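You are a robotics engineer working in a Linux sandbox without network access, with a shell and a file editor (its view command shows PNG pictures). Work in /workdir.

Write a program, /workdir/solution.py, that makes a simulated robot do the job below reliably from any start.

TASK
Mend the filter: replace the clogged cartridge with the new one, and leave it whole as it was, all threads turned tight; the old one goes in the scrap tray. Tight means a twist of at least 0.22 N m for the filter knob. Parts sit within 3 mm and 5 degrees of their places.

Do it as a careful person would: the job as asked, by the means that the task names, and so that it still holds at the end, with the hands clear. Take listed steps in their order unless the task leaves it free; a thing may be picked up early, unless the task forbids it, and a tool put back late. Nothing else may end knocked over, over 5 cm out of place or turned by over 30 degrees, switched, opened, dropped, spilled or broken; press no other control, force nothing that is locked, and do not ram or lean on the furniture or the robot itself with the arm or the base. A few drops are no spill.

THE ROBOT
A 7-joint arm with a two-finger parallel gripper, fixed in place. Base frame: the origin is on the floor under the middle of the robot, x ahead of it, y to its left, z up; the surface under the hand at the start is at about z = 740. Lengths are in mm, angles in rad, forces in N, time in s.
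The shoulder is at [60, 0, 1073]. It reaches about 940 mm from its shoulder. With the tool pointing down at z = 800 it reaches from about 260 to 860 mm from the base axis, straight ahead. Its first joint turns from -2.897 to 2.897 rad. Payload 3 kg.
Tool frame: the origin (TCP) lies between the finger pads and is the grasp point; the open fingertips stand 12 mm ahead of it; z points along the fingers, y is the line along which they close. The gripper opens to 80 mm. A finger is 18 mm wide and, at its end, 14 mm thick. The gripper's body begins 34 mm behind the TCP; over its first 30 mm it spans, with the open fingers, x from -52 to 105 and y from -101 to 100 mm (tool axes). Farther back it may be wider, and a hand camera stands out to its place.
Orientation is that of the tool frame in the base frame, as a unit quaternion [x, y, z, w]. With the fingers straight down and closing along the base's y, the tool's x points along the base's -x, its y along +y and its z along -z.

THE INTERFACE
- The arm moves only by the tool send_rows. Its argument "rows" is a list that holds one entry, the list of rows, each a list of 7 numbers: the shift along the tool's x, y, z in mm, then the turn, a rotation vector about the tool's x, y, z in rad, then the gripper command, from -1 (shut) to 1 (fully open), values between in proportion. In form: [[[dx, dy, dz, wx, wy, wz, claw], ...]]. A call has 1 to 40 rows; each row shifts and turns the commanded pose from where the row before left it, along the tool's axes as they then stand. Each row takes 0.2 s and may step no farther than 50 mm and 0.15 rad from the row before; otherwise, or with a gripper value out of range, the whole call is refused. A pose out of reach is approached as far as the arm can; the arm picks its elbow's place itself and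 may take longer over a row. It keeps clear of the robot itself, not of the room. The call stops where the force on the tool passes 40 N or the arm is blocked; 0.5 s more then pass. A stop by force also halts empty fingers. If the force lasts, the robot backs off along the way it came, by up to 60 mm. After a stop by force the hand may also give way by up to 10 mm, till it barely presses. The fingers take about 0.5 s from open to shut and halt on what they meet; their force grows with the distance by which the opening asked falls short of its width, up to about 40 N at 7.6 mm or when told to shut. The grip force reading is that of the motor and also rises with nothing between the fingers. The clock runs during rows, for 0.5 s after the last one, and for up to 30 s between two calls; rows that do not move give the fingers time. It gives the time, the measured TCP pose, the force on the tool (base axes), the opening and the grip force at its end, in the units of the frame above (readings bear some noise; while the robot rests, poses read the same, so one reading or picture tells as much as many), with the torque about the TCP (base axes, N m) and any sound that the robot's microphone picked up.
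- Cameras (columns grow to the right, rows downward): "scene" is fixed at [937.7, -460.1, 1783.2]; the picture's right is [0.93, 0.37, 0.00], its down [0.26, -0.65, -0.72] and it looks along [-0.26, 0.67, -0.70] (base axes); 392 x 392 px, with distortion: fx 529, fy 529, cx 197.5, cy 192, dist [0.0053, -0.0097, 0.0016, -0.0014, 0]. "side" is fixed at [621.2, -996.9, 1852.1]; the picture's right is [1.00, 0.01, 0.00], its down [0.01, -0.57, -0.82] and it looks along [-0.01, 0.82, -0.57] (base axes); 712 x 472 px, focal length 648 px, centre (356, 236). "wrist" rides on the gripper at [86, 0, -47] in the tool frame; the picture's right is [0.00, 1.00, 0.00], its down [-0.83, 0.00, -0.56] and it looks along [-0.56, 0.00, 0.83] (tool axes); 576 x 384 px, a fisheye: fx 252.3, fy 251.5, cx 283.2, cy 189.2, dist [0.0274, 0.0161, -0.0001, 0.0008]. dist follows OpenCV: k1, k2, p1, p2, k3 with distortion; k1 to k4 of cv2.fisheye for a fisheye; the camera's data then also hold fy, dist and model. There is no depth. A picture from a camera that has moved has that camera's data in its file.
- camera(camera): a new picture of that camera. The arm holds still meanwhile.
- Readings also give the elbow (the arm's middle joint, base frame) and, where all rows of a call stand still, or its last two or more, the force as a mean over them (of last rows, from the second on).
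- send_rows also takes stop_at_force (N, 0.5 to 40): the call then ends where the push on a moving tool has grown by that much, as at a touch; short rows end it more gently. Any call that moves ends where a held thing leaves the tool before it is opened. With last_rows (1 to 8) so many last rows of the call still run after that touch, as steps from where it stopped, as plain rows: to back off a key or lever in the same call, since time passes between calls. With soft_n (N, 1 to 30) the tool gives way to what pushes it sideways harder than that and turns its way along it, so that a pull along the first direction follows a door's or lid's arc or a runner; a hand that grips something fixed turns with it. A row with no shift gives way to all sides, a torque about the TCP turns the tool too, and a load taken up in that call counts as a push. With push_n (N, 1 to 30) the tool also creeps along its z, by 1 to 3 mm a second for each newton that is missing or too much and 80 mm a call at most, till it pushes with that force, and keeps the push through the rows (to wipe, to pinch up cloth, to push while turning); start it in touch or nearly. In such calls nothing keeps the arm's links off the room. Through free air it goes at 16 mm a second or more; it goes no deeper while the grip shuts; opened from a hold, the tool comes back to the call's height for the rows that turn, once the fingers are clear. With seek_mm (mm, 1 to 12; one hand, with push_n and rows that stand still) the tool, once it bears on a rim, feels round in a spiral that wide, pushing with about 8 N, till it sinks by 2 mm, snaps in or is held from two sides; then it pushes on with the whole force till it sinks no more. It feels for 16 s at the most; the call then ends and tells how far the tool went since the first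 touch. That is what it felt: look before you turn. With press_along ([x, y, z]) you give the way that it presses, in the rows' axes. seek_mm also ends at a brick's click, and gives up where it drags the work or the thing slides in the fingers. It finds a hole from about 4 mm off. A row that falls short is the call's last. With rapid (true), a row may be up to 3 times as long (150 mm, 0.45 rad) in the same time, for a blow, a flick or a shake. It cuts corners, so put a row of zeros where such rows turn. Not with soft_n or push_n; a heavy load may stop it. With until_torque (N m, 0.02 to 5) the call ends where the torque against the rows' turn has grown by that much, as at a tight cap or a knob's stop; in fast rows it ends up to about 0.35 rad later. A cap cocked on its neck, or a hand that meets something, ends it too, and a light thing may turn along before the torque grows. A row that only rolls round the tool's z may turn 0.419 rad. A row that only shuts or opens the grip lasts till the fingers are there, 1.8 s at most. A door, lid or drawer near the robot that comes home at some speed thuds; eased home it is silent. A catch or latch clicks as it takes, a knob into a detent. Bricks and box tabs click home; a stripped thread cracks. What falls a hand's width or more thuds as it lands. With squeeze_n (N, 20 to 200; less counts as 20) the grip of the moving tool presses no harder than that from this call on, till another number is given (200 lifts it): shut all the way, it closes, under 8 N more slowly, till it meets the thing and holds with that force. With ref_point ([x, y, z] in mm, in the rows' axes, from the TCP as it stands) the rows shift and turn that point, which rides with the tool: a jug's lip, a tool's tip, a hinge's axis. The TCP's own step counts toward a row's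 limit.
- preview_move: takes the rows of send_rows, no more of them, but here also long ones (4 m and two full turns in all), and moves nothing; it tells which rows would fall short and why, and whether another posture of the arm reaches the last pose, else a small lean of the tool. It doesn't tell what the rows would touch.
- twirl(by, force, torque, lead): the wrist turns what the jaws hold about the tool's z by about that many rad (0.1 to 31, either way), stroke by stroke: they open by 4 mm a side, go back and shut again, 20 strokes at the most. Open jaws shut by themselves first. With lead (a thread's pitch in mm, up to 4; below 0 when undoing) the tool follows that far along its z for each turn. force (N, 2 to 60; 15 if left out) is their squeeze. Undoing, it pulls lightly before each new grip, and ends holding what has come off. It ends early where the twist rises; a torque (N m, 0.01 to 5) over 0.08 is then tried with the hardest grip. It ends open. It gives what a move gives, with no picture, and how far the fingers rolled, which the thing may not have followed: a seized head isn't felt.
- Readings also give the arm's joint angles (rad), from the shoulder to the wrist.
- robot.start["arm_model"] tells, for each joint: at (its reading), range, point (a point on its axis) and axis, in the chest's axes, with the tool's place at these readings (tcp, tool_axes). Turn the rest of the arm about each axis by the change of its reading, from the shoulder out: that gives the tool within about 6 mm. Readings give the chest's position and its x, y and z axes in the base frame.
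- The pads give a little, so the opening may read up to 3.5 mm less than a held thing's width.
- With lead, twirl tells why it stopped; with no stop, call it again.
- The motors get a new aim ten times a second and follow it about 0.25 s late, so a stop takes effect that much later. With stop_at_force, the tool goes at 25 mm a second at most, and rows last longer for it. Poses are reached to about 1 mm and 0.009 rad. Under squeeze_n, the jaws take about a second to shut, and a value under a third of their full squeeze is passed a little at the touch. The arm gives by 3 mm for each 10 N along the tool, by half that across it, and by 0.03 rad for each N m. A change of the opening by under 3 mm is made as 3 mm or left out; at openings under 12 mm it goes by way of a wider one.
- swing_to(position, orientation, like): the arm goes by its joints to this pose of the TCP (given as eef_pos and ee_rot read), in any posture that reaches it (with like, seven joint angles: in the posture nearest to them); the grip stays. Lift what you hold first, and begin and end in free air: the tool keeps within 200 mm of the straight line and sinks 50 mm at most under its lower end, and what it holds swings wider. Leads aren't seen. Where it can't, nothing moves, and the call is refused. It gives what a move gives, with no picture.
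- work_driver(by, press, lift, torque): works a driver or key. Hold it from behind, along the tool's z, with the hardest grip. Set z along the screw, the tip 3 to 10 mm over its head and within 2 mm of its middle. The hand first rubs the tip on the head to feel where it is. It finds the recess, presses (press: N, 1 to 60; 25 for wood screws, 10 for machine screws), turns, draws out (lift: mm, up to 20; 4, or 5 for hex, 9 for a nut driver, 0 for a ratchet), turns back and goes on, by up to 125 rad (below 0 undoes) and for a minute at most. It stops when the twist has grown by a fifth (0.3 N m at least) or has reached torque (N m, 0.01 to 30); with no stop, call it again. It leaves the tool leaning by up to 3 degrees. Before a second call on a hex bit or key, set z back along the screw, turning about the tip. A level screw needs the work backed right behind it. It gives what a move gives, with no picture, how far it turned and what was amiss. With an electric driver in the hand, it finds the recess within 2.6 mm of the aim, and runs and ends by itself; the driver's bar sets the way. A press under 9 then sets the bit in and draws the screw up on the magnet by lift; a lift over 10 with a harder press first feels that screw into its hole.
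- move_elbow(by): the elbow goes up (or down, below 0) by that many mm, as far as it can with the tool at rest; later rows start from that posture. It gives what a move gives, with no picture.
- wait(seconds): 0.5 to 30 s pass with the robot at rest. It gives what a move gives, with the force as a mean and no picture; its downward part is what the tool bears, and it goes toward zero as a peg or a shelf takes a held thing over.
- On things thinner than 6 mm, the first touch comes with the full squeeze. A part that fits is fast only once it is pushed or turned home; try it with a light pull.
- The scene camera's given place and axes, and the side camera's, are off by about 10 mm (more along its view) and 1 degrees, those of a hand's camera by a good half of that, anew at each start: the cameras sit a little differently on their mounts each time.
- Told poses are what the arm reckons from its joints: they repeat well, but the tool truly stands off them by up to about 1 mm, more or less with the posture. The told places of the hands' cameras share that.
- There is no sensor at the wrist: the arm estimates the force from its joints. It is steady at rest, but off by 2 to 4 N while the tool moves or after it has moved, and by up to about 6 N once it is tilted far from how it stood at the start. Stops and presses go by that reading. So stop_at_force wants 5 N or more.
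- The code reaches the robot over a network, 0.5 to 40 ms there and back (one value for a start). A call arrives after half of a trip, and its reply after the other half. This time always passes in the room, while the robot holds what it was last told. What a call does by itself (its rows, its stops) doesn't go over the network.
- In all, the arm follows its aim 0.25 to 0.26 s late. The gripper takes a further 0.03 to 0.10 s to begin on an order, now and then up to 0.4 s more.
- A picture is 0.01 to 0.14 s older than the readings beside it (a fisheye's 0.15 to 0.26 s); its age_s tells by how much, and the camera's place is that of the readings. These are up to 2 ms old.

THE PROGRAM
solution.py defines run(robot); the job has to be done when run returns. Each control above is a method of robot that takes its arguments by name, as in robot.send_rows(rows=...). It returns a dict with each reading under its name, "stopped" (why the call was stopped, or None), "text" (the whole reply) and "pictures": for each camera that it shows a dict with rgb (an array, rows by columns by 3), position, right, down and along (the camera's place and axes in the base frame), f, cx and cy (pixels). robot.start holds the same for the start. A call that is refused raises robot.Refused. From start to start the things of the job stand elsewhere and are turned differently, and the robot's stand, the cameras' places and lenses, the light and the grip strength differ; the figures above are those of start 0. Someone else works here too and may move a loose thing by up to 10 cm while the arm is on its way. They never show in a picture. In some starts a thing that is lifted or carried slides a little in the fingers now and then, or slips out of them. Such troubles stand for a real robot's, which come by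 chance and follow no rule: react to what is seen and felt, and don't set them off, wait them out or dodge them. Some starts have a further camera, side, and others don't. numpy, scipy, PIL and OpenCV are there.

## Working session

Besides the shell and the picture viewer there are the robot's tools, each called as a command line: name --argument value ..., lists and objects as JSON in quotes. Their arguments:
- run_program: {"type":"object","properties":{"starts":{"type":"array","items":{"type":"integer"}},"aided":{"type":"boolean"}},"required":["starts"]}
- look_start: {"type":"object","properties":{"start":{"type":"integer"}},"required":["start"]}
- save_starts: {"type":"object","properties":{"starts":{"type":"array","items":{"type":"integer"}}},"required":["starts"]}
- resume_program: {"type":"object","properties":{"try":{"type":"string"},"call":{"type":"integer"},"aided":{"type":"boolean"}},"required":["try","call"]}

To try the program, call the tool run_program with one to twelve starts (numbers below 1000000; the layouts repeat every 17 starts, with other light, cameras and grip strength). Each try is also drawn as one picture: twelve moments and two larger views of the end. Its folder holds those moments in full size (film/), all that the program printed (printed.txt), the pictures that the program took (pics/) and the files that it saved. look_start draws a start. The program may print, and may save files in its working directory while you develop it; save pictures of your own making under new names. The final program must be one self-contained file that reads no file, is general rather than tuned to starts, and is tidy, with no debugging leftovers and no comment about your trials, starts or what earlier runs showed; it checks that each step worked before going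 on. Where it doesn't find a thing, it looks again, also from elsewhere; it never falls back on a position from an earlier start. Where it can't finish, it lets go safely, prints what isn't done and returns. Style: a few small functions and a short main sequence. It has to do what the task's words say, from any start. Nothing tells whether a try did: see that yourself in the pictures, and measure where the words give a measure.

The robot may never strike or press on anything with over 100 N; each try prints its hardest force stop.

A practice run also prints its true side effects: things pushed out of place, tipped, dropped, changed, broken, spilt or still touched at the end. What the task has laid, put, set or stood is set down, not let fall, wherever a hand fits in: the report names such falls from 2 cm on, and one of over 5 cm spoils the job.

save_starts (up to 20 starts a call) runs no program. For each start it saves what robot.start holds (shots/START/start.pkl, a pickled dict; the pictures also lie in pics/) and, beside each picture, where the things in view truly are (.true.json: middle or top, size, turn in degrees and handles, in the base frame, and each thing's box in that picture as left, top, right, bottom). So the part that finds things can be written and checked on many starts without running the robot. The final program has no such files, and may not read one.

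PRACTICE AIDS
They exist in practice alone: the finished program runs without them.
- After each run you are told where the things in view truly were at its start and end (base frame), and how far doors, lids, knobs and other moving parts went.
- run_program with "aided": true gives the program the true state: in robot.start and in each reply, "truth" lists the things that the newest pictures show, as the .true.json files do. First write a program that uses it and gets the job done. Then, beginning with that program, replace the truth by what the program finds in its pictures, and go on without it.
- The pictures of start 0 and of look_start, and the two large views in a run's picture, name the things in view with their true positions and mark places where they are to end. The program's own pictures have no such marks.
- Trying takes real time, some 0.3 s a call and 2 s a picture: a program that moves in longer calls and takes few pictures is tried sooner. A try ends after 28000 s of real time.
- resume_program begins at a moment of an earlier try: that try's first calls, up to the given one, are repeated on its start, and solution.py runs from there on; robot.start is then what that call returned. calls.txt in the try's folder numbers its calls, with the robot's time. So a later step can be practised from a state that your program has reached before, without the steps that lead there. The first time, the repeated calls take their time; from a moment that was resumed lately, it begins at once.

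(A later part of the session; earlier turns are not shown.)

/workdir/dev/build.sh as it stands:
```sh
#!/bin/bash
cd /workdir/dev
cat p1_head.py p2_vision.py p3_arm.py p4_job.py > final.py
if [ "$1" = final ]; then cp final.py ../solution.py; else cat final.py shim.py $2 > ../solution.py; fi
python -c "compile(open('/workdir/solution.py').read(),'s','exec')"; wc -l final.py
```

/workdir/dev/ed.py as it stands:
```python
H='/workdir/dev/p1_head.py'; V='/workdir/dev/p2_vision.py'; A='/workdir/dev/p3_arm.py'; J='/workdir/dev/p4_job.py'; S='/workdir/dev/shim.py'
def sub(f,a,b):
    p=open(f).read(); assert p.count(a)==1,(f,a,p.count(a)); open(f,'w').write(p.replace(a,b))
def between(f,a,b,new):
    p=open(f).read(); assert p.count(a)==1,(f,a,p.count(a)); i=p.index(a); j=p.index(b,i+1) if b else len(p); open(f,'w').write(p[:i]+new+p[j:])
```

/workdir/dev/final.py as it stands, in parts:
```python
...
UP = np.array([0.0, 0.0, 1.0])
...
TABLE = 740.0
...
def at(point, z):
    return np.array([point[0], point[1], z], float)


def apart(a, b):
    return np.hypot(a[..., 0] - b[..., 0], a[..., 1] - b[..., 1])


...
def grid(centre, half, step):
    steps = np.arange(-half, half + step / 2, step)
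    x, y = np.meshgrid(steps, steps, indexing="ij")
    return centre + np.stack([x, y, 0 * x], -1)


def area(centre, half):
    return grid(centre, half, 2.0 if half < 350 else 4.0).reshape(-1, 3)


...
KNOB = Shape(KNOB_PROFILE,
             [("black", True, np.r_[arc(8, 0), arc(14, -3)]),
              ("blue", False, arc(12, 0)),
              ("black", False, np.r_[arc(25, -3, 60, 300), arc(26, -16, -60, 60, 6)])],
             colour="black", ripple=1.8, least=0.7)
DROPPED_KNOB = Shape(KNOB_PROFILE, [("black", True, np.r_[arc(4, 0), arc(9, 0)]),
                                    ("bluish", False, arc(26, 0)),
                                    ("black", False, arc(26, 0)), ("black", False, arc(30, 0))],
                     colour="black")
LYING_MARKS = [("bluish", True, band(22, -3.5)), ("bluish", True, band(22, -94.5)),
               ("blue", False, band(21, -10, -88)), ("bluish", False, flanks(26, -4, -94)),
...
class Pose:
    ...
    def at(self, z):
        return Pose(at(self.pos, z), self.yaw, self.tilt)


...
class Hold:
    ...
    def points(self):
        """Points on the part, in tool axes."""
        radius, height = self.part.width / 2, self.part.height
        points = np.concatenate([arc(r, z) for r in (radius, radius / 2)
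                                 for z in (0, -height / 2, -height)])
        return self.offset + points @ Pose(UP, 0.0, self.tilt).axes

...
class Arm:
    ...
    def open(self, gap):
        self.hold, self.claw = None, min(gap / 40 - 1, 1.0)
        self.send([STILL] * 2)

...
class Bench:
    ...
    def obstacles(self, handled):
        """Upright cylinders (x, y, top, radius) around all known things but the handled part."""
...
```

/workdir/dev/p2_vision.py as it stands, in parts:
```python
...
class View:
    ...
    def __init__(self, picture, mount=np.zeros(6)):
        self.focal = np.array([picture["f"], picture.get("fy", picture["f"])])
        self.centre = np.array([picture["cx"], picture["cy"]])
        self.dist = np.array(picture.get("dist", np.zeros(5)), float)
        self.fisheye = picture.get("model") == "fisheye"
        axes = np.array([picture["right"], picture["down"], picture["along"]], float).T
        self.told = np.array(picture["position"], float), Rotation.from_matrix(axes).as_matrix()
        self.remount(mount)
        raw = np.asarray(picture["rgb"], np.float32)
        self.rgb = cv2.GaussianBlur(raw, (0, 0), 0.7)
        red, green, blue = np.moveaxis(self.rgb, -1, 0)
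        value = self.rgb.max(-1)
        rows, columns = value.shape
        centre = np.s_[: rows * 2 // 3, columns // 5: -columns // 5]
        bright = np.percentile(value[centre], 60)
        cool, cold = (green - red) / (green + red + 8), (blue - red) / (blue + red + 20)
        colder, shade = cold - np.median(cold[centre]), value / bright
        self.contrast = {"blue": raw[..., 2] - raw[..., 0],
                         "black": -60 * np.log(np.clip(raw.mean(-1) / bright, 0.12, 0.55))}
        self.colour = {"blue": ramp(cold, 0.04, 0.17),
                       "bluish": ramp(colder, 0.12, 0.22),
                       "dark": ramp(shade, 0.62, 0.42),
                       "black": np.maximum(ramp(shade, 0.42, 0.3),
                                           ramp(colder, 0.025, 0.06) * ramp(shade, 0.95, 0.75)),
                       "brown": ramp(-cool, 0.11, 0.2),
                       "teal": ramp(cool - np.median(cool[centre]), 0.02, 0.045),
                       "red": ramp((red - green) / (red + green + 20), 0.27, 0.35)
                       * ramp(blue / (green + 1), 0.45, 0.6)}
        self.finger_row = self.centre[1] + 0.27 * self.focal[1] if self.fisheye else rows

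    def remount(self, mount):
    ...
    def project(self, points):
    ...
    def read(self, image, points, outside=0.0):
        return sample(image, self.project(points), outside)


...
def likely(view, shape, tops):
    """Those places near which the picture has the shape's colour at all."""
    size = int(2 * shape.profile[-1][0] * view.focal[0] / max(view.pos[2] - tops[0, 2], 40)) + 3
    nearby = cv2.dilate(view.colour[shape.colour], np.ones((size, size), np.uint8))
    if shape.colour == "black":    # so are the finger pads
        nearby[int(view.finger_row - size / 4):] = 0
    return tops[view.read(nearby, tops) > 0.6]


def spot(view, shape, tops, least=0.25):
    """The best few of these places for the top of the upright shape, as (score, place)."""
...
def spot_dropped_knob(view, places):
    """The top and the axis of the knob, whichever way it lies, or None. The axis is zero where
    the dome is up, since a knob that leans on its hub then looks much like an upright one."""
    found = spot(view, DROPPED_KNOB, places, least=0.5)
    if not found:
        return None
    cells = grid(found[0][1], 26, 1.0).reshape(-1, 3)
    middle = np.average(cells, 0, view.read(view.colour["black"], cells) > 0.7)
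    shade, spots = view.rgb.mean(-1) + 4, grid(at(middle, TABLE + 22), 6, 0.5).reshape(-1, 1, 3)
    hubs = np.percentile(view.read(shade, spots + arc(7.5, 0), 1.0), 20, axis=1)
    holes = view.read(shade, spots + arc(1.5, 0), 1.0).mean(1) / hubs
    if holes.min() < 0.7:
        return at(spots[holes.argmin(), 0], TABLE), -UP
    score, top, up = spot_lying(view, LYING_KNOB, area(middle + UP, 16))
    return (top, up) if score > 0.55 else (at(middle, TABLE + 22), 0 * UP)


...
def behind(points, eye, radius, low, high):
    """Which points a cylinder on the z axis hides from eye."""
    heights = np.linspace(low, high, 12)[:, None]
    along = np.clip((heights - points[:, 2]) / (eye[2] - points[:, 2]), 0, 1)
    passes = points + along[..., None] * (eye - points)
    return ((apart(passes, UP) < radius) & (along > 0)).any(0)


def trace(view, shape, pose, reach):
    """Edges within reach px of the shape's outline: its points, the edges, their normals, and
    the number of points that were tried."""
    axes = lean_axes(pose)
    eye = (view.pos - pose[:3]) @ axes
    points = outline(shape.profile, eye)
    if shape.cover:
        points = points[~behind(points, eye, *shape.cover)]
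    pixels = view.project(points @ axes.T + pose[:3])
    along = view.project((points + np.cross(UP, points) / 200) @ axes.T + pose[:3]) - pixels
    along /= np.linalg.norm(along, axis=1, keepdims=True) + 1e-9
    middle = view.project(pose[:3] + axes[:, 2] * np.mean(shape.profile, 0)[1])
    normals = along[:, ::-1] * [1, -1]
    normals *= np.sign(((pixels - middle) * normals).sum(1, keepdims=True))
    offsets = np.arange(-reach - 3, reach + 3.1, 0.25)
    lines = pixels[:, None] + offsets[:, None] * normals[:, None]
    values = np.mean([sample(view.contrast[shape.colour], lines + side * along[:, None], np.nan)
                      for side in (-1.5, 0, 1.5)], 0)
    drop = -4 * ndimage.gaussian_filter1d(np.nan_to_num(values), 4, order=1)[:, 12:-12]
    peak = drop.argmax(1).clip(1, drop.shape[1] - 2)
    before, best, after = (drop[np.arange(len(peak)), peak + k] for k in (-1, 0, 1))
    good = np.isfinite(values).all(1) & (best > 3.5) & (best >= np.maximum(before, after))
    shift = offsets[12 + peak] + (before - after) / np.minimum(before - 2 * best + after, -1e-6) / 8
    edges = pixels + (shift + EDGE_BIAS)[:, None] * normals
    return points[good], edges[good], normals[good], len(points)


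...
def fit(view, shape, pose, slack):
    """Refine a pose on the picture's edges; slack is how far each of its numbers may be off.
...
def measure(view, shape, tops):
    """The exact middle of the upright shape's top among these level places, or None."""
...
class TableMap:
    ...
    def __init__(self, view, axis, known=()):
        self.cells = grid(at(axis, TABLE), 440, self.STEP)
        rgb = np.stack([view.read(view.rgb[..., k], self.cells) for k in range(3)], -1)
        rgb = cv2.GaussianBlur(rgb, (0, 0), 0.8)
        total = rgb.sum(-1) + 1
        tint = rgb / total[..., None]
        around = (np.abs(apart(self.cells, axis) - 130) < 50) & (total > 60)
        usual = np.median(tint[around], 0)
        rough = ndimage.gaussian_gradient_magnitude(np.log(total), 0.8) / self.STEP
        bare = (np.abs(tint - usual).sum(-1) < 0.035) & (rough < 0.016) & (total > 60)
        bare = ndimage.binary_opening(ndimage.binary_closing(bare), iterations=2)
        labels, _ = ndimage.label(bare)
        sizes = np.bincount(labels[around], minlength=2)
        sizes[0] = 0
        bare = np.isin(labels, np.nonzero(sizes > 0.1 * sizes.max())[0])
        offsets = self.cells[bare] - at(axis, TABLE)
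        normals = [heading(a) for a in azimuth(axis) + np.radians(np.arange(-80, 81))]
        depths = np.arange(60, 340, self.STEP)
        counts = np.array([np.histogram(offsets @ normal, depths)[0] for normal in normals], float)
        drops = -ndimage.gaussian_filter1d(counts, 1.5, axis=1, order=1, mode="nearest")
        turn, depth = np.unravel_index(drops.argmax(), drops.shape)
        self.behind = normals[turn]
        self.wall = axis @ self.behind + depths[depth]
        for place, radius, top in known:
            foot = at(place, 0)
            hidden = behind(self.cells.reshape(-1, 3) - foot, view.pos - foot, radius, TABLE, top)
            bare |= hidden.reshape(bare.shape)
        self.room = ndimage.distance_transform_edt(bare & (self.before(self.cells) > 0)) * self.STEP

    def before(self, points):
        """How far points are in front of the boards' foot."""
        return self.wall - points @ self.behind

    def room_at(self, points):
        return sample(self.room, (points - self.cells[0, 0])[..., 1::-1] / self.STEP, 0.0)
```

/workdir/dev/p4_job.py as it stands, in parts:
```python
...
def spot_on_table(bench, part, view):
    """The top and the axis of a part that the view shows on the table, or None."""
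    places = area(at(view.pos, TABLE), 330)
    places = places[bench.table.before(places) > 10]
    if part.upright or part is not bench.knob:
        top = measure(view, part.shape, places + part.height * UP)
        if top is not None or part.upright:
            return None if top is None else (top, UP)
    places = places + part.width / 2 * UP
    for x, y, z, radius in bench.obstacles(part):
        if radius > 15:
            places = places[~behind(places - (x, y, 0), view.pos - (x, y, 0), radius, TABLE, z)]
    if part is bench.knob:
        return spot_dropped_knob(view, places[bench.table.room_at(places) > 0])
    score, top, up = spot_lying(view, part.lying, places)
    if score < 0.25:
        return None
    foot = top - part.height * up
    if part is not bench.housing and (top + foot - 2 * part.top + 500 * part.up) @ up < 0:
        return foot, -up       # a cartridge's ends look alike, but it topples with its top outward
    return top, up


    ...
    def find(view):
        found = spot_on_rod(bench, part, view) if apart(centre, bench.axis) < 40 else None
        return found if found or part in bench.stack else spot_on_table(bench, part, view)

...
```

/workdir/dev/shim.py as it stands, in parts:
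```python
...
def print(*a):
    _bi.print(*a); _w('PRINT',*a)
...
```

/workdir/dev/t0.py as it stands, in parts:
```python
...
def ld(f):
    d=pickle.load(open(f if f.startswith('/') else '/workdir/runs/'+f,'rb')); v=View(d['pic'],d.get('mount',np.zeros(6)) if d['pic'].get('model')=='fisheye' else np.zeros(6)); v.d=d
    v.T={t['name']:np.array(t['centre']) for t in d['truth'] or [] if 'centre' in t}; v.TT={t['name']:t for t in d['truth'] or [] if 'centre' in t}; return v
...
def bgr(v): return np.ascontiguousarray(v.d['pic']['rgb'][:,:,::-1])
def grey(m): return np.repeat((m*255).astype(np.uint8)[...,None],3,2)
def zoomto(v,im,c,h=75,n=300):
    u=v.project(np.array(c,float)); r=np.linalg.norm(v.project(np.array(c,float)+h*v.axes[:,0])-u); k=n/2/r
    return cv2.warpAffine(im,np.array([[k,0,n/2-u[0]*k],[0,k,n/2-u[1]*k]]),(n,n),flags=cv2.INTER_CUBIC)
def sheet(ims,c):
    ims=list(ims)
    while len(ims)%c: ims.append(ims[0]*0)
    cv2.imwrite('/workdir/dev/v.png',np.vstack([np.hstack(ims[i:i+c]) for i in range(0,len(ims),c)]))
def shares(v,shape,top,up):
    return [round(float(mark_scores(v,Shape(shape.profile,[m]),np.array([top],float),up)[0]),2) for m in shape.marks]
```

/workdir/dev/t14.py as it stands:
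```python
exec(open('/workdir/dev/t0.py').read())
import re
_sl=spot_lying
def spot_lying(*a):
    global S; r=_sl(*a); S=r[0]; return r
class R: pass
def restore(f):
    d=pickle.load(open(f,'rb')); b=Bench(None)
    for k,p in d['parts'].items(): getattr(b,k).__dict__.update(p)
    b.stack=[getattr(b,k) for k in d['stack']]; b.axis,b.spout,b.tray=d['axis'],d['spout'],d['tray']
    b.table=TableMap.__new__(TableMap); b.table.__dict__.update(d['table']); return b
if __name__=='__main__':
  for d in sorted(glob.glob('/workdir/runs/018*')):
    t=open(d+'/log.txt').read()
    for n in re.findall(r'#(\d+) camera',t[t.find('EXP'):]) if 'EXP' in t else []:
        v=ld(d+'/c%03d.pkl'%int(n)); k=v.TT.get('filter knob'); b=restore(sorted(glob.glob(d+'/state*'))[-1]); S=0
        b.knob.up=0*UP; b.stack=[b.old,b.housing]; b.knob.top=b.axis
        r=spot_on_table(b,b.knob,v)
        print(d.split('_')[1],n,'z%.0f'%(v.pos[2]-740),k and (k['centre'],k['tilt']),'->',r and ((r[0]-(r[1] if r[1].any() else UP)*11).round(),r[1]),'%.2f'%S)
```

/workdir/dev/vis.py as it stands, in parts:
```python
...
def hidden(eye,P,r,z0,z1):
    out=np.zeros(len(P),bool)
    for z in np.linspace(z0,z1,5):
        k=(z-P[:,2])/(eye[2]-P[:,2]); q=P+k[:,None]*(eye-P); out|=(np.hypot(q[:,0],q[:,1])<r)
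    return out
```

View /workdir/dev/v.png

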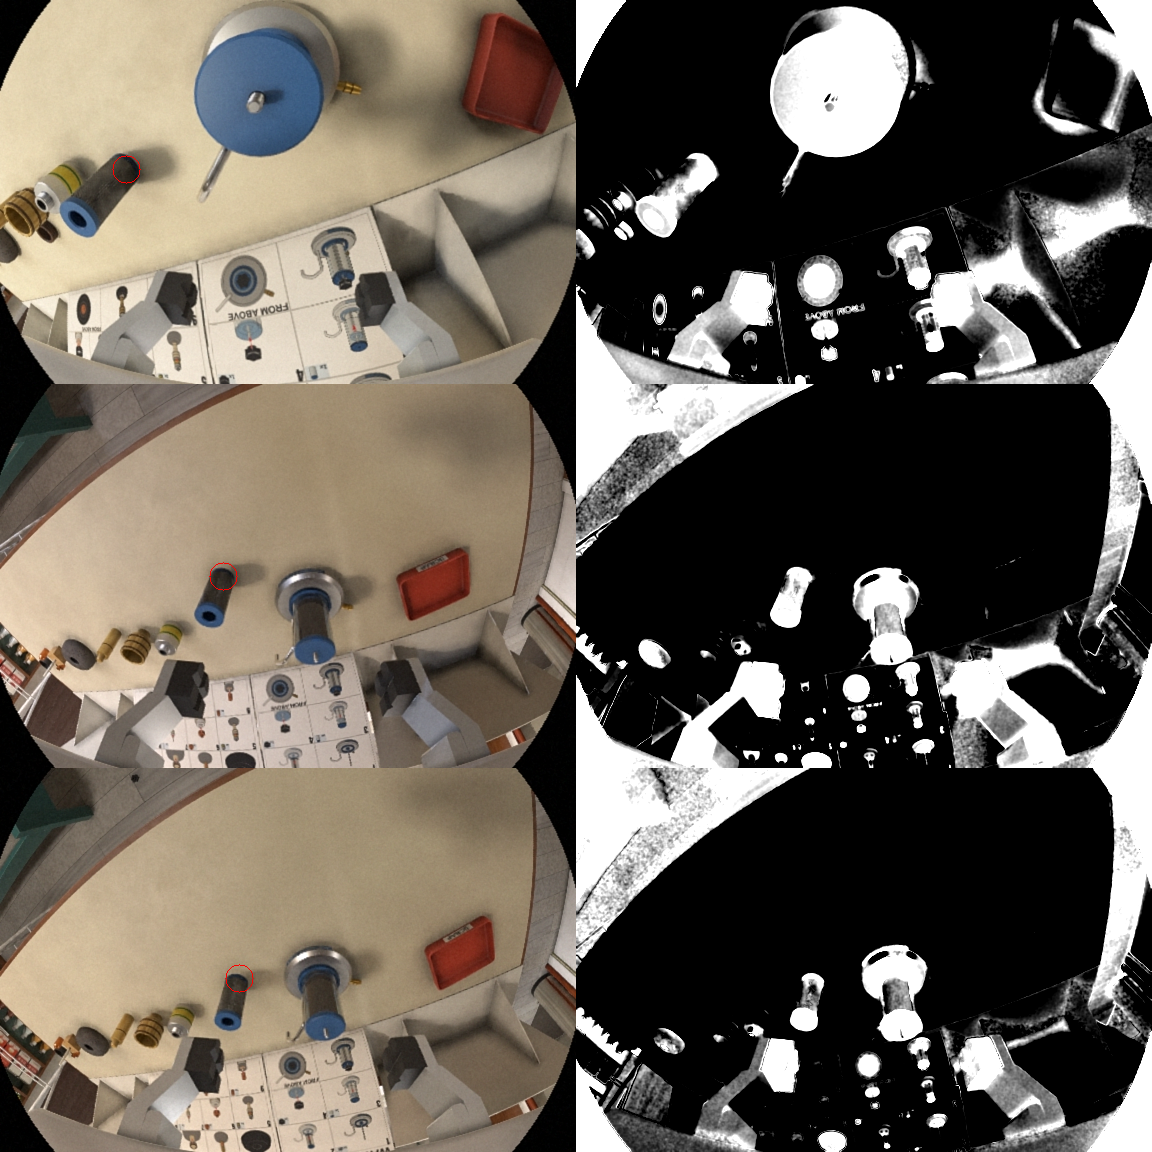

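```bash
cd /workdir/dev && python - <<'EOF'
from ed import *
sub(J,'''        if radius > 15:
            places = places[~behind(places - (x, y, 0), view.pos - (x, y, 0), radius, TABLE, z)]
''','''        if radius > 15:
            foot = np.array([x, y, 0])
            places = places[~behind(places - foot, view.pos - foot, radius + 10, TABLE, z)]
''')
EOF
./build.sh; python t14.py | grep -E "start(10|11|7) "; cat t13.py; cat t8.py
```

```text
1266 final.py
start10 50 z360 ([636.0, 34.0, 754.0], 41) -> (array([635.,  36., 760.]), array([0.6, 0.8, 0. ])) 0.86
start10 52 z240 ([636.0, 34.0, 754.0], 41) -> (array([634.,  35., 759.]), array([0.7, 0.8, 0. ])) 0.75
start10 54 z220 ([636.0, 34.0, 754.0], 41) -> (array([635.,  37., 751.]), array([0., 0., 0.])) 0.31
start10 67 z359 ([637.0, 29.0, 758.0], 90) -> (array([636.,  32., 760.]), array([-0.9,  0.4,  0. ])) 0.69
start10 69 z358 ([637.0, 29.0, 758.0], 90) -> (array([633.,  30., 759.]), array([-0.9,  0.4,  0. ])) 0.76
start10 71 z241 ([637.0, 29.0, 758.0], 90) -> (array([646., 470., 751.]), array([0., 0., 0.])) 0.40
start10 73 z221 ([637.0, 29.0, 758.0], 90) -> (array([850., 112., 751.]), array([0., 0., 0.])) 0.10
start11 51 z353 ([195.0, -46.0, 64.0], 90) -> (array([644., 148., 751.]), array([0., 0., 0.])) 0.12
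start11 53 z353 ([195.0, -46.0, 64.0], 90) -> None 0.00
start7 50 z357 ([533.0, -520.0, 11.0], 180) -> (array([754., 175., 759.]), array([ 1. , -0.3,  0. ])) 0.65
start7 52 z356 ([533.0, -520.0, 11.0], 180) -> None 0.00
exec(open('/workdir/dev/t0.py').read())
import re
ims=[]
for d in sorted(glob.glob('/workdir/runs/%s*'%sys.argv[1])):
    for m in re.finditer(r'EXP plumb (\d+) (\S+) (\S+)',open(d+'/log.txt').read()):
        v=ld(d+'/c%03d.pkl'%int(m[1])); c=np.array([float(m[2]),float(m[3]),755]); k=v.TT.get('filter knob')
        a=zoomto(v,bgr(v),c,40,200); cv2.putText(a,'%s/%s t%s'%(d.split('start')[1],m[1],k and k['tilt']),(2,14),0,0.5,(255,255,255))
        ims+=[a,zoomto(v,grey(v.colour['grey']),c,40,200)]
sheet(ims[:48],8)
exec(open('/workdir/dev/t0.py').read())
from multiprocessing import Pool
def one(a):
    f,shape,z,L,drop,name=a; v=ld(f); t=time.time()
    s,top,up=spot_lying(v,globals()[shape],area(at(drop,z),300))
    mid=top-up*L/2 if s else None
    return f[14:],round(s,2),mid,s and round(np.degrees(np.arctan2(up[1],up[0])),1),v.T.get(name),v.pos.round(),round(time.time()-t,1)
jobs=[]
for run,n,shape,z,L,drop,name in(('014_start6',125,'LYING_HOUSING',769,108,(898,-103),'clear filter housing'),('014_start23',96,'LYING_NEW',762,98,(741,54),'cartridge'),('014_start19',111,'LYING_NEW',762,98,(648,-558),'cartridge')):
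    jobs+=[(f,shape,z,L,drop,name) for f in sorted(glob.glob(f'/workdir/runs/{run}/c[0-9]*.pkl')) if int(f[-7:-4])>n][:6]
with Pool(8) as p:
    for r in p.map(one,jobs): print(*r)
```

```bash
cd /workdir/dev && cat > t15.py <<'EOF'
__name__='x'; exec(open('/workdir/dev/t14.py').read())
def spot_dropped_knob(view,places):
    o=[]
    for s,p in spot(view, DROPPED_KNOB, places, least=0.4):
        cells = grid(p, 26, 1.0).reshape(-1, 3); m=view.read(view.colour["black"], cells) > 0.7
        middle = np.average(cells, 0, m); w=np.sqrt(np.linalg.eigvalsh(np.cov(cells[m,:2].T)))
        o.append('%.2f %s A%d w%s off%.0f'%(s,middle[:2].round(),m.sum(),w,apart(places,middle).min()))
    return o
for d in sorted(glob.glob('/workdir/runs/018*')):
    t=open(d+'/log.txt').read()
    for n in re.findall(r'#(\d+) camera',t[t.find('EXP'):]) if 'EXP' in t else []:
        v=ld(d+'/c%03d.pkl'%int(n)); k=v.TT.get('filter knob'); b=restore(sorted(glob.glob(d+'/state*'))[-1]); S=0
        b.knob.up=0*UP; b.stack=[b.old,b.housing]; b.knob.top=b.axis
        print(d.split('_')[1],n,'z%.0f'%(v.pos[2]-740),k and (k['centre'][:2],k['tilt']),' | '.join(spot_on_table(b,b.knob,v)))
EOF
python t15.py
```

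```text
start1 51 z356 None 1.00 [331. 427.] A766 w[7.6 8.1] off1 | 0.91 [ 80. 597.] A753 w[6.6 9.7] off1 | 0.62 [571. 533.] A1370 w[ 9.2 12. ] off9
start1 53 z237 None 1.00 [331. 428.] A831 w[8.1 8.2] off1 | 0.70 [218. 577.] A788 w[ 4.4 14.7] off1 | 0.69 [213. 560.] A634 w[ 4.2 12.6] off1 | 0.66 [117. 548.] A354 w[ 2.8 12.3] off1
start1 55 z218 None 1.00 [333. 431.] A808 w[7.8 8.3] off0 | 0.74 [196. 635.] A587 w[ 3.9 12.4] off1 | 0.64 [547. 235.] A1050 w[ 7.1 14.3] off0 | 0.63 [107. 657.] A1312 w[10.  11.9] off1
start10 50 z360 ([636.0, 34.0], 41) 1.00 [635.  37.] A756 w[7.1 8.5] off1 | 0.50 [848.  97.] A1098 w[ 8.4 10.8] off12
start10 52 z240 ([636.0, 34.0], 41) 1.00 [634.  36.] A790 w[7. 9.] off1 | 0.57 [454. 292.] A970 w[ 8.1 11.6] off0 | 0.40 [435. 351.] A1065 w[ 8.7 10.5] off1
start10 54 z220 ([636.0, 34.0], 41) 1.00 [635.  37.] A870 w[7.8 9. ] off1 | 0.57 [536. 275.] A901 w[ 7.8 11.2] off1 | 0.52 [580. 362.] A1341 w[ 6.7 17.3] off1 | 0.46 [838. 326.] A281 w[ 2.2 12. ] off1
start10 67 z359 ([637.0, 29.0], 90) 0.99 [636.  32.] A467 w[5.2 7.5] off0 | 0.51 [848.  95.] A1049 w[ 8.7 10.7] off12
start10 69 z358 ([637.0, 29.0], 90) 0.99 [633.  31.] A661 w[6.6 8.3] off1
start10 71 z241 ([637.0, 29.0], 90) 0.70 [646. 470.] A653 w[ 3.6 14.8] off1 | 0.69 [850. 113.] A1075 w[ 9.  10.5] off9 | 0.68 [758. -81.] A1092 w[ 7.1 14.7] off1 | 0.65 [597. 534.] A580 w[ 5.7 11.7] off1
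start10 73 z221 ([637.0, 29.0], 90) 0.74 [850. 112.] A1228 w[ 9.2 11.3] off9 | 0.66 [646. 468.] A526 w[ 3.3 13.8] off1 | 0.66 [742. -51.] A1213 w[ 7.7 14.9] off1 | 0.65 [601. 534.] A376 w[5.8 9.2] off0
start11 51 z353 ([195.0, -46.0], 90) 0.62 [644. 148.] A1170 w[ 9.  10.6] off10
start11 53 z353 ([195.0, -46.0], 90) 0.42 [579. 277.] A1317 w[ 9.  13.2] off11
start12 50 z359 ([462.0, 144.0], 180) 1.00 [458. 145.] A807 w[7.5 8.6] off1 | 0.58 [240. 482.] A447 w[ 3.  14.4] off1 | 0.58 [107. 466.] A957 w[ 7.2 12.3] off1 | 0.49 [635. 264.] A1264 w[ 9.3 11. ] off12
start12 52 z240 ([462.0, 144.0], 180) 1.00 [457. 144.] A856 w[7.8 8.8] off1 | 0.58 [220. 336.] A954 w[ 7.7 12. ] off1 | 0.50 [242. 443.] A1345 w[ 7.1 15.9] off1 | 0.41 [190. 384.] A1435 w[ 9.3 13.5] off1
start12 54 z221 ([462.0, 144.0], 180) 1.00 [461. 145.] A851 w[8.  8.5] off1 | 0.58 [305. 347.] A879 w[ 7.4 11.5] off1 | 0.58 [332. 462.] A784 w[ 5.  15.1] off0 | 0.55 [635. 260.] A1404 w[ 9.6 11.9] off10
start12 67 z359 None 1.00 [374. 177.] A766 w[7.6 8.1] off1 | 0.59 [634. 262.] A1086 w[ 9.2 10.3] off10 | 0.58 [110. 464.] A932 w[ 7.1 12.2] off1 | 0.56 [238. 484.] A394 w[ 3.5 14.2] off1
start12 69 z241 None 1.00 [372. 175.] A837 w[7.9 8.6] off1 | 0.60 [119. 456.] A768 w[ 5.1 14.6] off1 | 0.51 [112. 433.] A1395 w[ 7.9 15.4] off1
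start12 71 z220 None 1.00 [375. 177.] A819 w[7.8 8.4] off1 | 0.63 [199. 458.] A850 w[ 5.6 14.9] off1 | 0.58 [190. 350.] A1004 w[ 7.4 12.5] off1 | 0.47 [245. 476.] A231 w[ 2.1 13.5] off1
start12 87 z359 ([464.0, 213.0], 90) 0.99 [461. 212.] A544 w[5.7 8.4] off0 | 0.61 [241. 481.] A350 w[ 2.7 12.3] off1 | 0.58 [108. 465.] A968 w[ 7.3 12.4] off1 | 0.48 [635. 264.] A1238 w[ 9.5 10.6] off12
start12 89 z359 ([464.0, 213.0], 90) 1.00 [459. 211.] A746 w[7.3 8.3] off1
start2 49 z367 None 1.00 [ 366. -312.] A704 w[7.3 7.8] off1 | 0.63 [ 634. -567.] A1356 w[ 9.5 11.5] off9
start2 51 z249 None 1.00 [ 364. -310.] A816 w[7.6 8.7] off1 | 0.40 [ 562. -199.] A68 w[1.5 3.7] off1
start2 53 z228 None 1.00 [ 366. -312.] A805 w[7.7 8.4] off1 | 0.60 [602. -45.] A666 w[ 4.7 13.6] off1 | 0.54 [479. -76.] A1036 w[ 6.3 15.9] off1 | 0.53 [466. -92.] A412 w[ 3.7 13.5] off1
start2 66 z366 ([495.0, -397.0], 0) 1.00 [ 491. -393.] A753 w[7.3 8.3] off1 | 0.64 [ 633. -568.] A1441 w[ 9.5 12.3] off9
start2 68 z248 ([495.0, -397.0], 0) 1.00 [ 492. -394.] A865 w[8.  8.7] off1 | 0.58 [675. -39.] A809 w[ 5.4 14.1] off1 | 0.57 [547. -78.] A992 w[ 6.5 13.1] off1 | 0.47 [653. -40.] A1373 w[ 8.3 14.9] off1
start2 70 z229 ([495.0, -397.0], 0) 1.00 [ 494. -395.] A830 w[8.  8.4] off1 | 0.60 [ 713. -109.] A668 w[ 4.7 13.6] off1 | 0.57 [ 593. -145.] A917 w[ 6.5 12.2] off1 | 0.53 [ 555. -218.] A139 w[1.8 6.5] off1
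start26 49 z359 None 1.00 [577. -13.] A815 w[7.6 8.7] off1 | 0.54 [397. 392.] A255 w[ 2.5 12. ] off1 | 0.51 [422. 365.] A646 w[ 7.5 12.6] off1
start26 51 z242 None 1.00 [575. -16.] A838 w[7.8 8.6] off1 | 0.60 [491. 267.] A1359 w[10.3 10.9] off6 | 0.58 [429. 257.] A966 w[ 8.  11.6] off1 | 0.41 [607. 245.] A1024 w[ 9.  12.2] off8
start26 53 z222 None 1.00 [578. -16.] A859 w[8.3 8.3] off1 | 0.58 [515. 231.] A879 w[ 7.7 11.1] off1 | 0.45 [608. 247.] A1309 w[ 9.2 13.2] off10
start26 66 z360 ([550.0, 73.0], 180) 1.00 [548.  73.] A730 w[7.4 8. ] off1 | 0.50 [402. 385.] A310 w[ 3.6 17.5] off1 | 0.48 [422. 365.] A623 w[ 7.6 13. ] off1
start26 68 z242 ([550.0, 73.0], 180) 1.00 [546.  73.] A827 w[7.8 8.6] off1 | 0.58 [356. 315.] A905 w[ 7.8 11.4] off1 | 0.53 [489. 271.] A1231 w[ 9.4 10.8] off11 | 0.41 [333. 373.] A1115 w[ 8.8 11. ] off1
start26 70 z222 ([550.0, 73.0], 180) 1.00 [549.  74.] A822 w[8.  8.3] off1 | 0.54 [495. 270.] A1338 w[ 9.7 11.2] off10 | 0.51 [442. 302.] A870 w[ 8.8 10.7] off1 | 0.41 [421. 354.] A1142 w[ 8.8 11.2] off1
start26 86 z361 ([623.0, 109.0], 90) 1.00 [621. 109.] A524 w[5.7 7.7] off0 | 0.55 [396. 393.] A258 w[ 2.2 11.8] off1 | 0.47 [422. 365.] A577 w[ 7.4 12.6] off1
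start26 88 z360 ([623.0, 109.0], 90) 1.00 [619. 109.] A769 w[7.1 8.7] off0 | 0.42 [485. 273.] A877 w[ 9.1 10.4] off13
start3 48 z355 ([848.0, 86.0], 180) 1.00 [837.  82.] A875 w[7.9 8.9] off1 | 0.58 [882.  16.] A1197 w[ 9.7 10.1] off11
start3 50 z236 ([848.0, 86.0], 180) 1.00 [842.  85.] A893 w[7.9 9.1] off1 | 0.68 [881.  26.] A584 w[6.8 8.7] off7 | 0.61 [ 740. -253.] A1106 w[ 6.5 15.4] off1 | 0.58 [ 701. -198.] A1034 w[ 8.1 12.2] off0
start3 52 z218 ([848.0, 86.0], 180) 1.00 [841.  85.] A904 w[7.9 9.2] off1 | 0.66 [881.  26.] A642 w[7.6 9.6] off8 | 0.64 [ 739. -217.] A1079 w[ 6.4 15.2] off1 | 0.58 [688. 391.] A1107 w[ 5.9 17.4] off1
start4 49 z347 ([626.0, 210.0], 41) 1.00 [623. 208.] A754 w[7.4 8.4] off1
start4 51 z229 ([626.0, 210.0], 41) 1.00 [623. 208.] A819 w[7.9 8.4] off0 | 0.58 [418. 500.] A890 w[ 5.9 15.1] off1 | 0.58 [394. 388.] A895 w[ 7.4 11.7] off1 | 0.58 [450. 406.] A289 w[ 2.1 12.4] off1
start4 53 z210 ([626.0, 210.0], 41) 1.00 [624. 210.] A774 w[7.6 8.2] off1 | 0.63 [498. 498.] A804 w[ 5.2 15.1] off0 | 0.63 [676. -63.] A1204 w[ 7.4 15. ] off1 | 0.58 [639. -32.] A947 w[ 7.1 11.9] off1
start5 50 z358 ([459.0, 193.0], 41) 1.00 [456. 192.] A800 w[7.5 8.6] off0 | 0.62 [797.  87.] A1262 w[ 9.7 10.6] off9
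start5 52 z241 ([459.0, 193.0], 41) 1.00 [454. 193.] A896 w[8.1 8.9] off1
start5 54 z221 ([459.0, 193.0], 41) 1.00 [455. 193.] A842 w[8.1 8.4] off0 | 0.63 [561. 384.] A189 w[2.4 6.8] off1 | 0.62 [418. 371.] A306 w[ 4.6 11. ] off1 | 0.53 [420. 360.] A287 w[ 5.3 11.5] off1
start5 67 z359 ([568.0, 79.0], 180) 1.00 [565.  80.] A812 w[7.4 8.9] off1 | 0.65 [797.  88.] A1243 w[ 9.8 10.2] off9
start5 69 z241 ([568.0, 79.0], 180) 1.00 [563.  79.] A873 w[8.1 8.7] off1 | 0.53 [371. 316.] A1450 w[ 9.8 13.6] off1
start5 71 z221 ([568.0, 79.0], 180) 1.00 [566.  80.] A833 w[8.  8.4] off1 | 0.79 [504. 300.] A513 w[ 3.3 13.3] off1 | 0.58 [493. 395.] A1103 w[ 5.8 17.5] off1 | 0.57 [456. 297.] A817 w[ 8.  10.4] off0
start5 89 z358 ([598.0, 185.0], 40) 1.00 [595. 184.] A748 w[7.4 8.1] off1 | 0.65 [796.  88.] A1225 w[ 9.9 10. ] off9
start5 91 z359 ([598.0, 185.0], 40) 1.00 [592. 184.] A679 w[7.1 8. ] off1 | 0.40 [684. 241.] A1385 w[ 8.8 14. ] off11
start5 93 z240 ([598.0, 185.0], 40) 1.00 [595. 185.] A770 w[7.4 8.5] off0 | 0.82 [425. 385.] A846 w[ 7.5 10.6] off1 | 0.62 [794.  89.] A1515 w[10.3 11.9] off5 | 0.56 [360. 373.] A985 w[ 7.9 12.1] off1
start5 95 z221 ([598.0, 185.0], 40) 1.00 [598. 185.] A845 w[7.8 8.7] off0 | 0.68 [797.  93.] A1339 w[ 9.7 11.8] off7 | 0.64 [556. 342.] A525 w[ 2.9 14.6] off1 | 0.62 [546. 325.] A494 w[ 2.9 14.2] off1
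start5 108 z359 ([433.0, 309.0], 180) 1.00 [433. 304.] A953 w[8.2 9.3] off1 | 0.65 [797.  87.] A1266 w[ 9.9 10.5] off9
start5 110 z241 ([433.0, 309.0], 180) 1.00 [429. 307.] A868 w[8.2 8.5] off1 | 0.58 [558. -28.] A620 w[ 5.3 11.7] off1 | 0.52 [562. 388.] A139 w[1.8 6.7] off1
start5 112 z220 ([433.0, 309.0], 180) 1.00 [432. 309.] A837 w[8.  8.4] off1 | 0.59 [599.  44.] A653 w[ 5.4 12. ] off1 | 0.54 [531.  67.] A972 w[ 6.8 12.4] off1 | 0.46 [563. 390.] A87 w[1.6 4.6] off1
start7 50 z357 ([533.0, -520.0], 180) 0.79 [759. 171.] A907 w[ 8.7 11.4] off6
start7 52 z356 ([533.0, -520.0], 180) 0.45 [649. 275.] A1357 w[ 9.3 14.3] off10
```

```bash
cd /workdir/dev && cat > e5.py <<'EOF'
from ed import *
between(V,'def spot_dropped_knob','    shade, spots =','''def spot_dropped_knob(view, cells, allowed):
    """The top and the axis of the knob, whichever way it lies, or None. The axis is zero where
    the dome is up, since a knob that leans on its hub then looks much like an upright one."""
    black = allowed & (view.read(view.colour["black"], cells) > 0.7)
    labels, count = ndimage.label(ndimage.binary_opening(black, iterations=3))
    blobs = [cells[labels == label] for label in range(1, count + 1)]
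    middles = [blob.mean(0) for blob in blobs
               if 90 < len(blob) < 270 and apart(blob, blob.mean(0)).max() < 22]
    if not middles:
        return None
    middle = min(middles, key=lambda middle: apart(middle, view.pos))
''')
sub(V,'area(middle + UP, 16))','area(middle, 16))')
sub(V,'''    if shape.colour == "black":    # so are the finger pads
        nearby[int(view.finger_row - size / 4):] = 0
''','')
sub(V,'''        self.finger_row = self.centre[1] + 0.27 * self.focal[1] if self.fisheye else rows
''','''        self.colour["black"][int(self.centre[1] + 0.27 * self.focal[1]):] = 0    # the finger pads
''')
between(H,'DROPPED_KNOB =','LYING_MARKS =','')
between(J,'    places = area(at(view.pos, TABLE), 330)','    if score < 0.25','''    cells = grid(at(view.pos, TABLE), 330, 2.0)
    allowed = bench.table.before(cells) > 10
    if part.upright or part is not bench.knob:
        top = measure(view, part.shape, cells[allowed] + part.height * UP)
        if top is not None or part.upright:
            return None if top is None else (top, UP)
    cells += part.width / 2 * UP
    for x, y, z, radius in bench.obstacles(part):
        if radius > 15:
            foot = np.array([x, y, 0])
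            allowed &= ~behind(cells - foot, view.pos - foot, radius + 3, TABLE, z)
    if part is bench.knob:
        return spot_dropped_knob(view, cells, allowed & (bench.table.room_at(cells) > 0))
    score, top, up = spot_lying(view, part.lying, cells[allowed])
''')
between(V,'    heights = np.linspace(low, high, 12)[:, None]','\n\ndef trace','''    hidden = False
    for height in np.linspace(low, high, 12):
        along = np.clip((height - points[..., 2:]) / (eye[2] - points[..., 2:]), 0, 1)
        hidden |= (apart(points + along * (eye - points), UP) < radius) & (along[..., 0] > 0)
    return hidden
''')
sub(V,'''            hidden = behind(self.cells.reshape(-1, 3) - foot, view.pos - foot, radius, TABLE, top)
            bare |= hidden.reshape(bare.shape)
''','''            bare |= behind(self.cells - foot, view.pos - foot, radius, TABLE, top)
''')
EOF
python e5.py; ./build.sh; time python t14.py
```

```text
1263 final.py
start1 51 z356 None -> (array([334., 430., 751.]), array([-0., -0., -1.])) 0.00
start1 53 z237 None -> (array([334., 430., 751.]), array([-0., -0., -1.])) 0.00
start1 55 z218 None -> (array([334., 430., 751.]), array([-0., -0., -1.])) 0.00
start10 50 z360 ([636.0, 34.0, 754.0], 41) -> (array([635.,  37., 758.]), array([0.6, 0.8, 0. ])) 0.84
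start10 52 z240 ([636.0, 34.0, 754.0], 41) -> (array([634.,  35., 758.]), array([0.7, 0.7, 0. ])) 0.73
start10 54 z220 ([636.0, 34.0, 754.0], 41) -> (array([635.,  37., 751.]), array([0., 0., 0.])) 0.27
start10 67 z359 ([637.0, 29.0, 758.0], 90) -> (array([636.,  32., 758.]), array([-0.9,  0.4,  0. ])) 0.74
start10 69 z358 ([637.0, 29.0, 758.0], 90) -> (array([634.,  30., 758.]), array([-0.9,  0.4,  0. ])) 0.74
start10 71 z241 ([637.0, 29.0, 758.0], 90) -> (array([646., 473., 751.]), array([0., 0., 0.])) 0.40
start10 73 z221 ([637.0, 29.0, 758.0], 90) -> None 0.00
start11 51 z353 ([195.0, -46.0, 64.0], 90) -> None 0.00
start11 53 z353 ([195.0, -46.0, 64.0], 90) -> None 0.00
start12 50 z359 ([462.0, 144.0, 751.0], 180) -> (array([460., 144., 751.]), array([-0., -0., -1.])) 0.00
start12 52 z240 ([462.0, 144.0, 751.0], 180) -> (array([461., 144., 751.]), array([-0., -0., -1.])) 0.00
start12 54 z221 ([462.0, 144.0, 751.0], 180) -> (array([461., 145., 751.]), array([-0., -0., -1.])) 0.00
start12 67 z359 None -> (array([375., 176., 751.]), array([-0., -0., -1.])) 0.00
start12 69 z241 None -> (array([376., 176., 751.]), array([-0., -0., -1.])) 0.00
start12 71 z220 None -> (array([376., 176., 751.]), array([-0., -0., -1.])) 0.00
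start12 87 z359 ([464.0, 213.0, 758.0], 90) -> (array([463., 213., 758.]), array([-1. , -0.1,  0. ])) 0.77
start12 89 z359 ([464.0, 213.0, 758.0], 90) -> (array([459., 211., 751.]), array([0., 0., 0.])) 0.46
start2 49 z367 None -> (array([ 366., -313.,  751.]), array([-0., -0., -1.])) 0.00
start2 51 z249 None -> (array([ 366., -314.,  751.]), array([-0., -0., -1.])) 0.00
start2 53 z228 None -> (array([ 366., -314.,  751.]), array([-0., -0., -1.])) 0.00
start2 66 z366 ([495.0, -397.0, 751.0], 0) -> (array([ 491., -393.,  751.]), array([0., 0., 0.])) 0.44
start2 68 z248 ([495.0, -397.0, 751.0], 0) -> (array([ 492., -394.,  751.]), array([0., 0., 0.])) 0.14
start2 70 z229 ([495.0, -397.0, 751.0], 0) -> (array([ 494., -395.,  751.]), array([0., 0., 0.])) 0.17
start26 49 z359 None -> (array([578., -16., 751.]), array([-0., -0., -1.])) 0.00
start26 51 z242 None -> (array([579., -16., 751.]), array([-0., -0., -1.])) 0.00
start26 53 z222 None -> (array([579., -17., 751.]), array([-0., -0., -1.])) 0.00
start26 66 z360 ([550.0, 73.0, 751.0], 180) -> (array([549.,  72., 751.]), array([-0., -0., -1.])) 0.00
start26 68 z242 ([550.0, 73.0, 751.0], 180) -> (array([549.,  72., 751.]), array([-0., -0., -1.])) 0.00
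start26 70 z222 ([550.0, 73.0, 751.0], 180) -> (array([550.,  73., 751.]), array([-0., -0., -1.])) 0.00
start26 86 z361 ([623.0, 109.0, 758.0], 90) -> (array([622., 109., 759.]), array([-1. ,  0.3,  0. ])) 0.95
start26 88 z360 ([623.0, 109.0, 758.0], 90) -> (array([620., 109., 751.]), array([0., 0., 0.])) 0.41
start3 48 z355 ([848.0, 86.0, 751.0], 180) -> (array([837.,  82., 751.]), array([0., 0., 0.])) 0.23
start3 50 z236 ([848.0, 86.0, 751.0], 180) -> (array([847.,  85., 751.]), array([-0., -0., -1.])) 0.00
start3 52 z218 ([848.0, 86.0, 751.0], 180) -> (array([846.,  85., 751.]), array([-0., -0., -1.])) 0.00
start4 49 z347 ([626.0, 210.0, 754.0], 41) -> (array([623., 208., 751.]), array([0., 0., 0.])) 0.25
start4 51 z229 ([626.0, 210.0, 754.0], 41) -> (array([623., 208., 751.]), array([0., 0., 0.])) 0.26
start4 53 z210 ([626.0, 210.0, 754.0], 41) -> (array([624., 210., 751.]), array([0., 0., 0.])) 0.32
start5 50 z358 ([459.0, 193.0, 754.0], 41) -> (array([456., 192., 751.]), array([0., 0., 0.])) 0.32
start5 52 z241 ([459.0, 193.0, 754.0], 41) -> (array([454., 193., 751.]), array([0., 0., 0.])) 0.10
start5 54 z221 ([459.0, 193.0, 754.0], 41) -> (array([455., 193., 751.]), array([0., 0., 0.])) 0.20
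start5 67 z359 ([568.0, 79.0, 751.0], 180) -> (array([567.,  79., 751.]), array([-0., -0., -1.])) 0.00
start5 69 z241 ([568.0, 79.0, 751.0], 180) -> (array([567.,  78., 751.]), array([-0., -0., -1.])) 0.00
start5 71 z221 ([568.0, 79.0, 751.0], 180) -> (array([567.,  79., 751.]), array([-0., -0., -1.])) 0.00
start5 89 z358 ([598.0, 185.0, 754.0], 40) -> (array([595., 184., 751.]), array([0., 0., 0.])) 0.45
start5 91 z359 ([598.0, 185.0, 754.0], 40) -> (array([592., 183., 751.]), array([0., 0., 0.])) 0.32
start5 93 z240 ([598.0, 185.0, 754.0], 40) -> (array([595., 185., 751.]), array([0., 0., 0.])) 0.44
start5 95 z221 ([598.0, 185.0, 754.0], 40) -> (array([597., 185., 751.]), array([0., 0., 0.])) 0.22
start5 108 z359 ([433.0, 309.0, 751.0], 180) -> (array([432., 308., 751.]), array([-0., -0., -1.])) 0.00
start5 110 z241 ([433.0, 309.0, 751.0], 180) -> (array([432., 308., 751.]), array([-0., -0., -1.])) 0.00
start5 112 z220 ([433.0, 309.0, 751.0], 180) -> (array([433., 309., 751.]), array([-0., -0., -1.])) 0.00
start7 50 z357 ([533.0, -520.0, 11.0], 180) -> None 0.00
start7 52 z356 ([533.0, -520.0, 11.0], 180) -> None 0.00
real	0m19.261s
user	0m18.647s
sys	0m0.500s
```

```bash
cd /workdir/dev && python - <<'EOF'
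from ed import *
sub(V,'''    black = allowed & (view.read(view.colour["black"], cells) > 0.7)
''','''    black = allowed & (view.read(view.colour["black"] - view.colour["red"], cells) > 0.7)
''')
EOF
./build.sh; python t14.py | grep -E "start(10|11|7) "
cat > t16.py <<'EOF'
# upright knob measured with the black map on all old pictures where the knob stands on the table
__name__='x'; exec(open('/workdir/dev/t14.py').read())
n=0;E=[]
for d in sorted(glob.glob('/workdir/runs/017*')):
    for f in sorted(glob.glob(d+'/c[0-9]*.pkl')):
        v=ld(f); k=v.TT.get('filter knob')
        if not k or k['centre'][2]>753 or k['tilt']>3 or not v.fisheye: continue
        c=np.array(k['centre'])+11*UP; u=v.project(c)
        if not(20<u[0]<556 and 20<u[1]<245): continue
        r=measure(v,KNOB,area(at(v.pos,TABLE+22),330))
        e=None if r is None else apart(r,c)
        if e is None or e>2.5: print(f[14:],u.round(),'z%.0f'%(v.pos[2]-740),'d%.0f'%apart(v.pos,c),e and round(e,1))
        E.append(e); 
print(len(E),sum(e is None for e in E))
EOF
python t16.py
```

```text
1263 final.py
start10 50 z360 ([636.0, 34.0, 754.0], 41) -> (array([635.,  37., 758.]), array([0.6, 0.8, 0. ])) 0.84
start10 52 z240 ([636.0, 34.0, 754.0], 41) -> (array([634.,  35., 758.]), array([0.7, 0.7, 0. ])) 0.73
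start10 54 z220 ([636.0, 34.0, 754.0], 41) -> (array([635.,  37., 751.]), array([0., 0., 0.])) 0.27
start10 67 z359 ([637.0, 29.0, 758.0], 90) -> (array([636.,  32., 758.]), array([-0.9,  0.4,  0. ])) 0.74
start10 69 z358 ([637.0, 29.0, 758.0], 90) -> (array([634.,  30., 758.]), array([-0.9,  0.4,  0. ])) 0.74
start10 71 z241 ([637.0, 29.0, 758.0], 90) -> (array([646., 473., 751.]), array([0., 0., 0.])) 0.40
start10 73 z221 ([637.0, 29.0, 758.0], 90) -> None 0.00
start11 51 z353 ([195.0, -46.0, 64.0], 90) -> None 0.00
start11 53 z353 ([195.0, -46.0, 64.0], 90) -> None 0.00
start7 50 z357 ([533.0, -520.0, 11.0], 180) -> None 0.00
start7 52 z356 ([533.0, -520.0, 11.0], 180) -> None 0.00
017_start0/c059.pkl [449.  23.] z154 d92 None
017_start18/c137.pkl [298.  96.] z350 d79 None
017_start27/c048.pkl [138.  79.] z313 d180 3.1
017_start27/c052.pkl [95. 96.] z228 d179 4.0
017_start27/c065.pkl [138.  80.] z313 d181 3.2
017_start27/c069.pkl [88. 99.] z218 d180 4.4
017_start27/c101.pkl [139.  78.] z312 d179 3.2
017_start27/c103.pkl [199. 196.] z313 d240 4.0
017_start27/c113.pkl [135.  80.] z306 d181 3.7
017_start27/c120.pkl [137.  78.] z313 d181 3.5
017_start27/c122.pkl [270. 109.] z313 d83 3.7
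017_start27/c145.pkl [272. 110.] z312 d83 4.6
017_start27/c150.pkl [259. 141.] z235 d93 3.5
63 2
```

```bash
cd /workdir/dev && cat > t15.py <<'EOF'
__name__='x'; exec(open('/workdir/dev/t14.py').read())
ims=[]
for f in ('017_start0/c059','017_start18/c137','017_start27/c122','017_start27/c150','017_start27/c052'):
    v=ld(f+'.pkl'); c=v.T['filter knob']+11*UP; im=bgr(v).copy()
    print(f,c,spot(v,KNOB,area(c,20),0.2),shares(v,KNOB,c,UP),fit(v,KNOB,c,(5,5,0,0,0)))
    ims+=[zoomto(v,im,c,50,250),zoomto(v,grey(v.colour['black']),c,50,250),zoomto(v,grey(v.contrast['black']/130),c,50,250)]
v=ld('018_start10/c071.pkl'); c=np.array([646,473,758.]); ims+=[zoomto(v,bgr(v),c,50,250),zoomto(v,grey(v.colour['black']),c,50,250),zoomto(v,grey(v.colour['red']),c,50,250)]
sheet(ims,6)
EOF
python t15.py; grep -n -A12 "#122 " ../runs/017_start27/log.txt | cut -c1-250 | head -30
```

```text
017_start0/c059 [604. 160. 762.] [(np.float64(0.9955896735191345), array([608., 156., 762.])), (np.float64(0.22461677911898903), array([592., 176., 762.]))] [0.91, 1.0, 1.0] (array([601.7, 159.4, 762. ,   0. ,   0. ]), np.float64(0.6527777777777778))
017_start18/c137 [285. 408. 762.] [(np.float64(0.5374603243646447), array([291., 400., 762.])), (np.float64(0.36185679656577463), array([299., 424., 762.]))] [0.75, 1.0, 0.59] (array([284.4, 407.3, 762. ,   0. ,   0. ]), np.float64(0.7083333333333334))
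017_start27/c122 [716.  58. 762.] [(np.float64(0.9872543214923049), array([712.,  60., 762.]))] [0.87, 1.0, 1.0] (array([712.9,  60. , 762. ,   0. ,   0. ]), np.float64(0.9166666666666666))
017_start27/c150 [716.  58. 762.] [(np.float64(0.9853107955651019), array([712.,  60., 762.]))] [0.91, 1.0, 1.0] (array([713.3,  60.1, 762. ,   0. ,   0. ]), np.float64(0.9027777777777778))
017_start27/c052 [716.  58. 762.] [(np.float64(0.9953166938221045), array([714.,  60., 762.])), (np.float64(0.35012721516579326), array([696.,  78., 762.]))] [0.92, 1.0, 1.0] (array([712.7,  60.5, 762. ,   0. ,   0. ]), np.float64(0.7361111111111112))
218:  #122 camera wrist
219-     TRUE N[704.0, 229.0, 813.0] y-11.0 t0 H[704.0, 231.0, 818.0] y-44.0 t0 K[716.0, 58.0, 751.0] y-106.0 t0 O[582.0, 483.0, 793.0] y-23.0 t0
220-   = hole_depth . [712.9   60.02 762.  ] -> 0.028474927 
221-   = spot_on_table . knob . -> ([712.9   60.02 762.  ],[0. 0. 1.]) 
222-   = spot_tray . [581.26 478.55 765.  ] 220 -> None 
223-  #123 send 2r [0. 0. 0.] c0.48  t445.7 [713.4, 59.9, 1008.0] F [2.0, 0.6, 1.4] Tz 0.26 gap 58.5  
224-   = choose . knob . -> (Pose([712.9  60.  756. ] yaw-az -40 tilt 0),Hold(knob [-0.  0. -6.] tilt 0 turn 0)) 
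225-  #124 send 10r [0.5 0.  0. ] c0.48  t448.5 [712.9, 59.9, 1007.4] F [0.8, 0.6, 0.8] Tz 0.02 gap 58.5  
226-  #125 send 40r [ -0.1   0.4 195.4] c0.48 {'stop_at_force': 7} t457.0 [712.7, 59.4, 811.7] F [0.3, 1.2, 0.9] Tz 0.12 gap 58.5  
227-  #126 send 4r [ 0.2  0.6 -0.3] c0.48  t459.1 [712.6, 60.6, 811.4] F [1.2, 0.2, 1.6] Tz 0.08 gap 58.5  
228-  #127 camera wrist
229-     TRUE N[704.0, 229.0, 813.0] y-11.0 t0 H[704.0, 231.0, 818.0] y-44.0 t0 K[716.0, 58.0, 751.0] y-106.0 t0 O[582.0, 483.0, 793.0] y-23.0 t0 T[579.0, 479.0, 752.0] y-72.0 t0
230-   = spot_lying . LYING_KNOB [..] -> (0.779963493347168,[573.75  29.15 758.5 ],[1.   0.03 0.  ]) 
```

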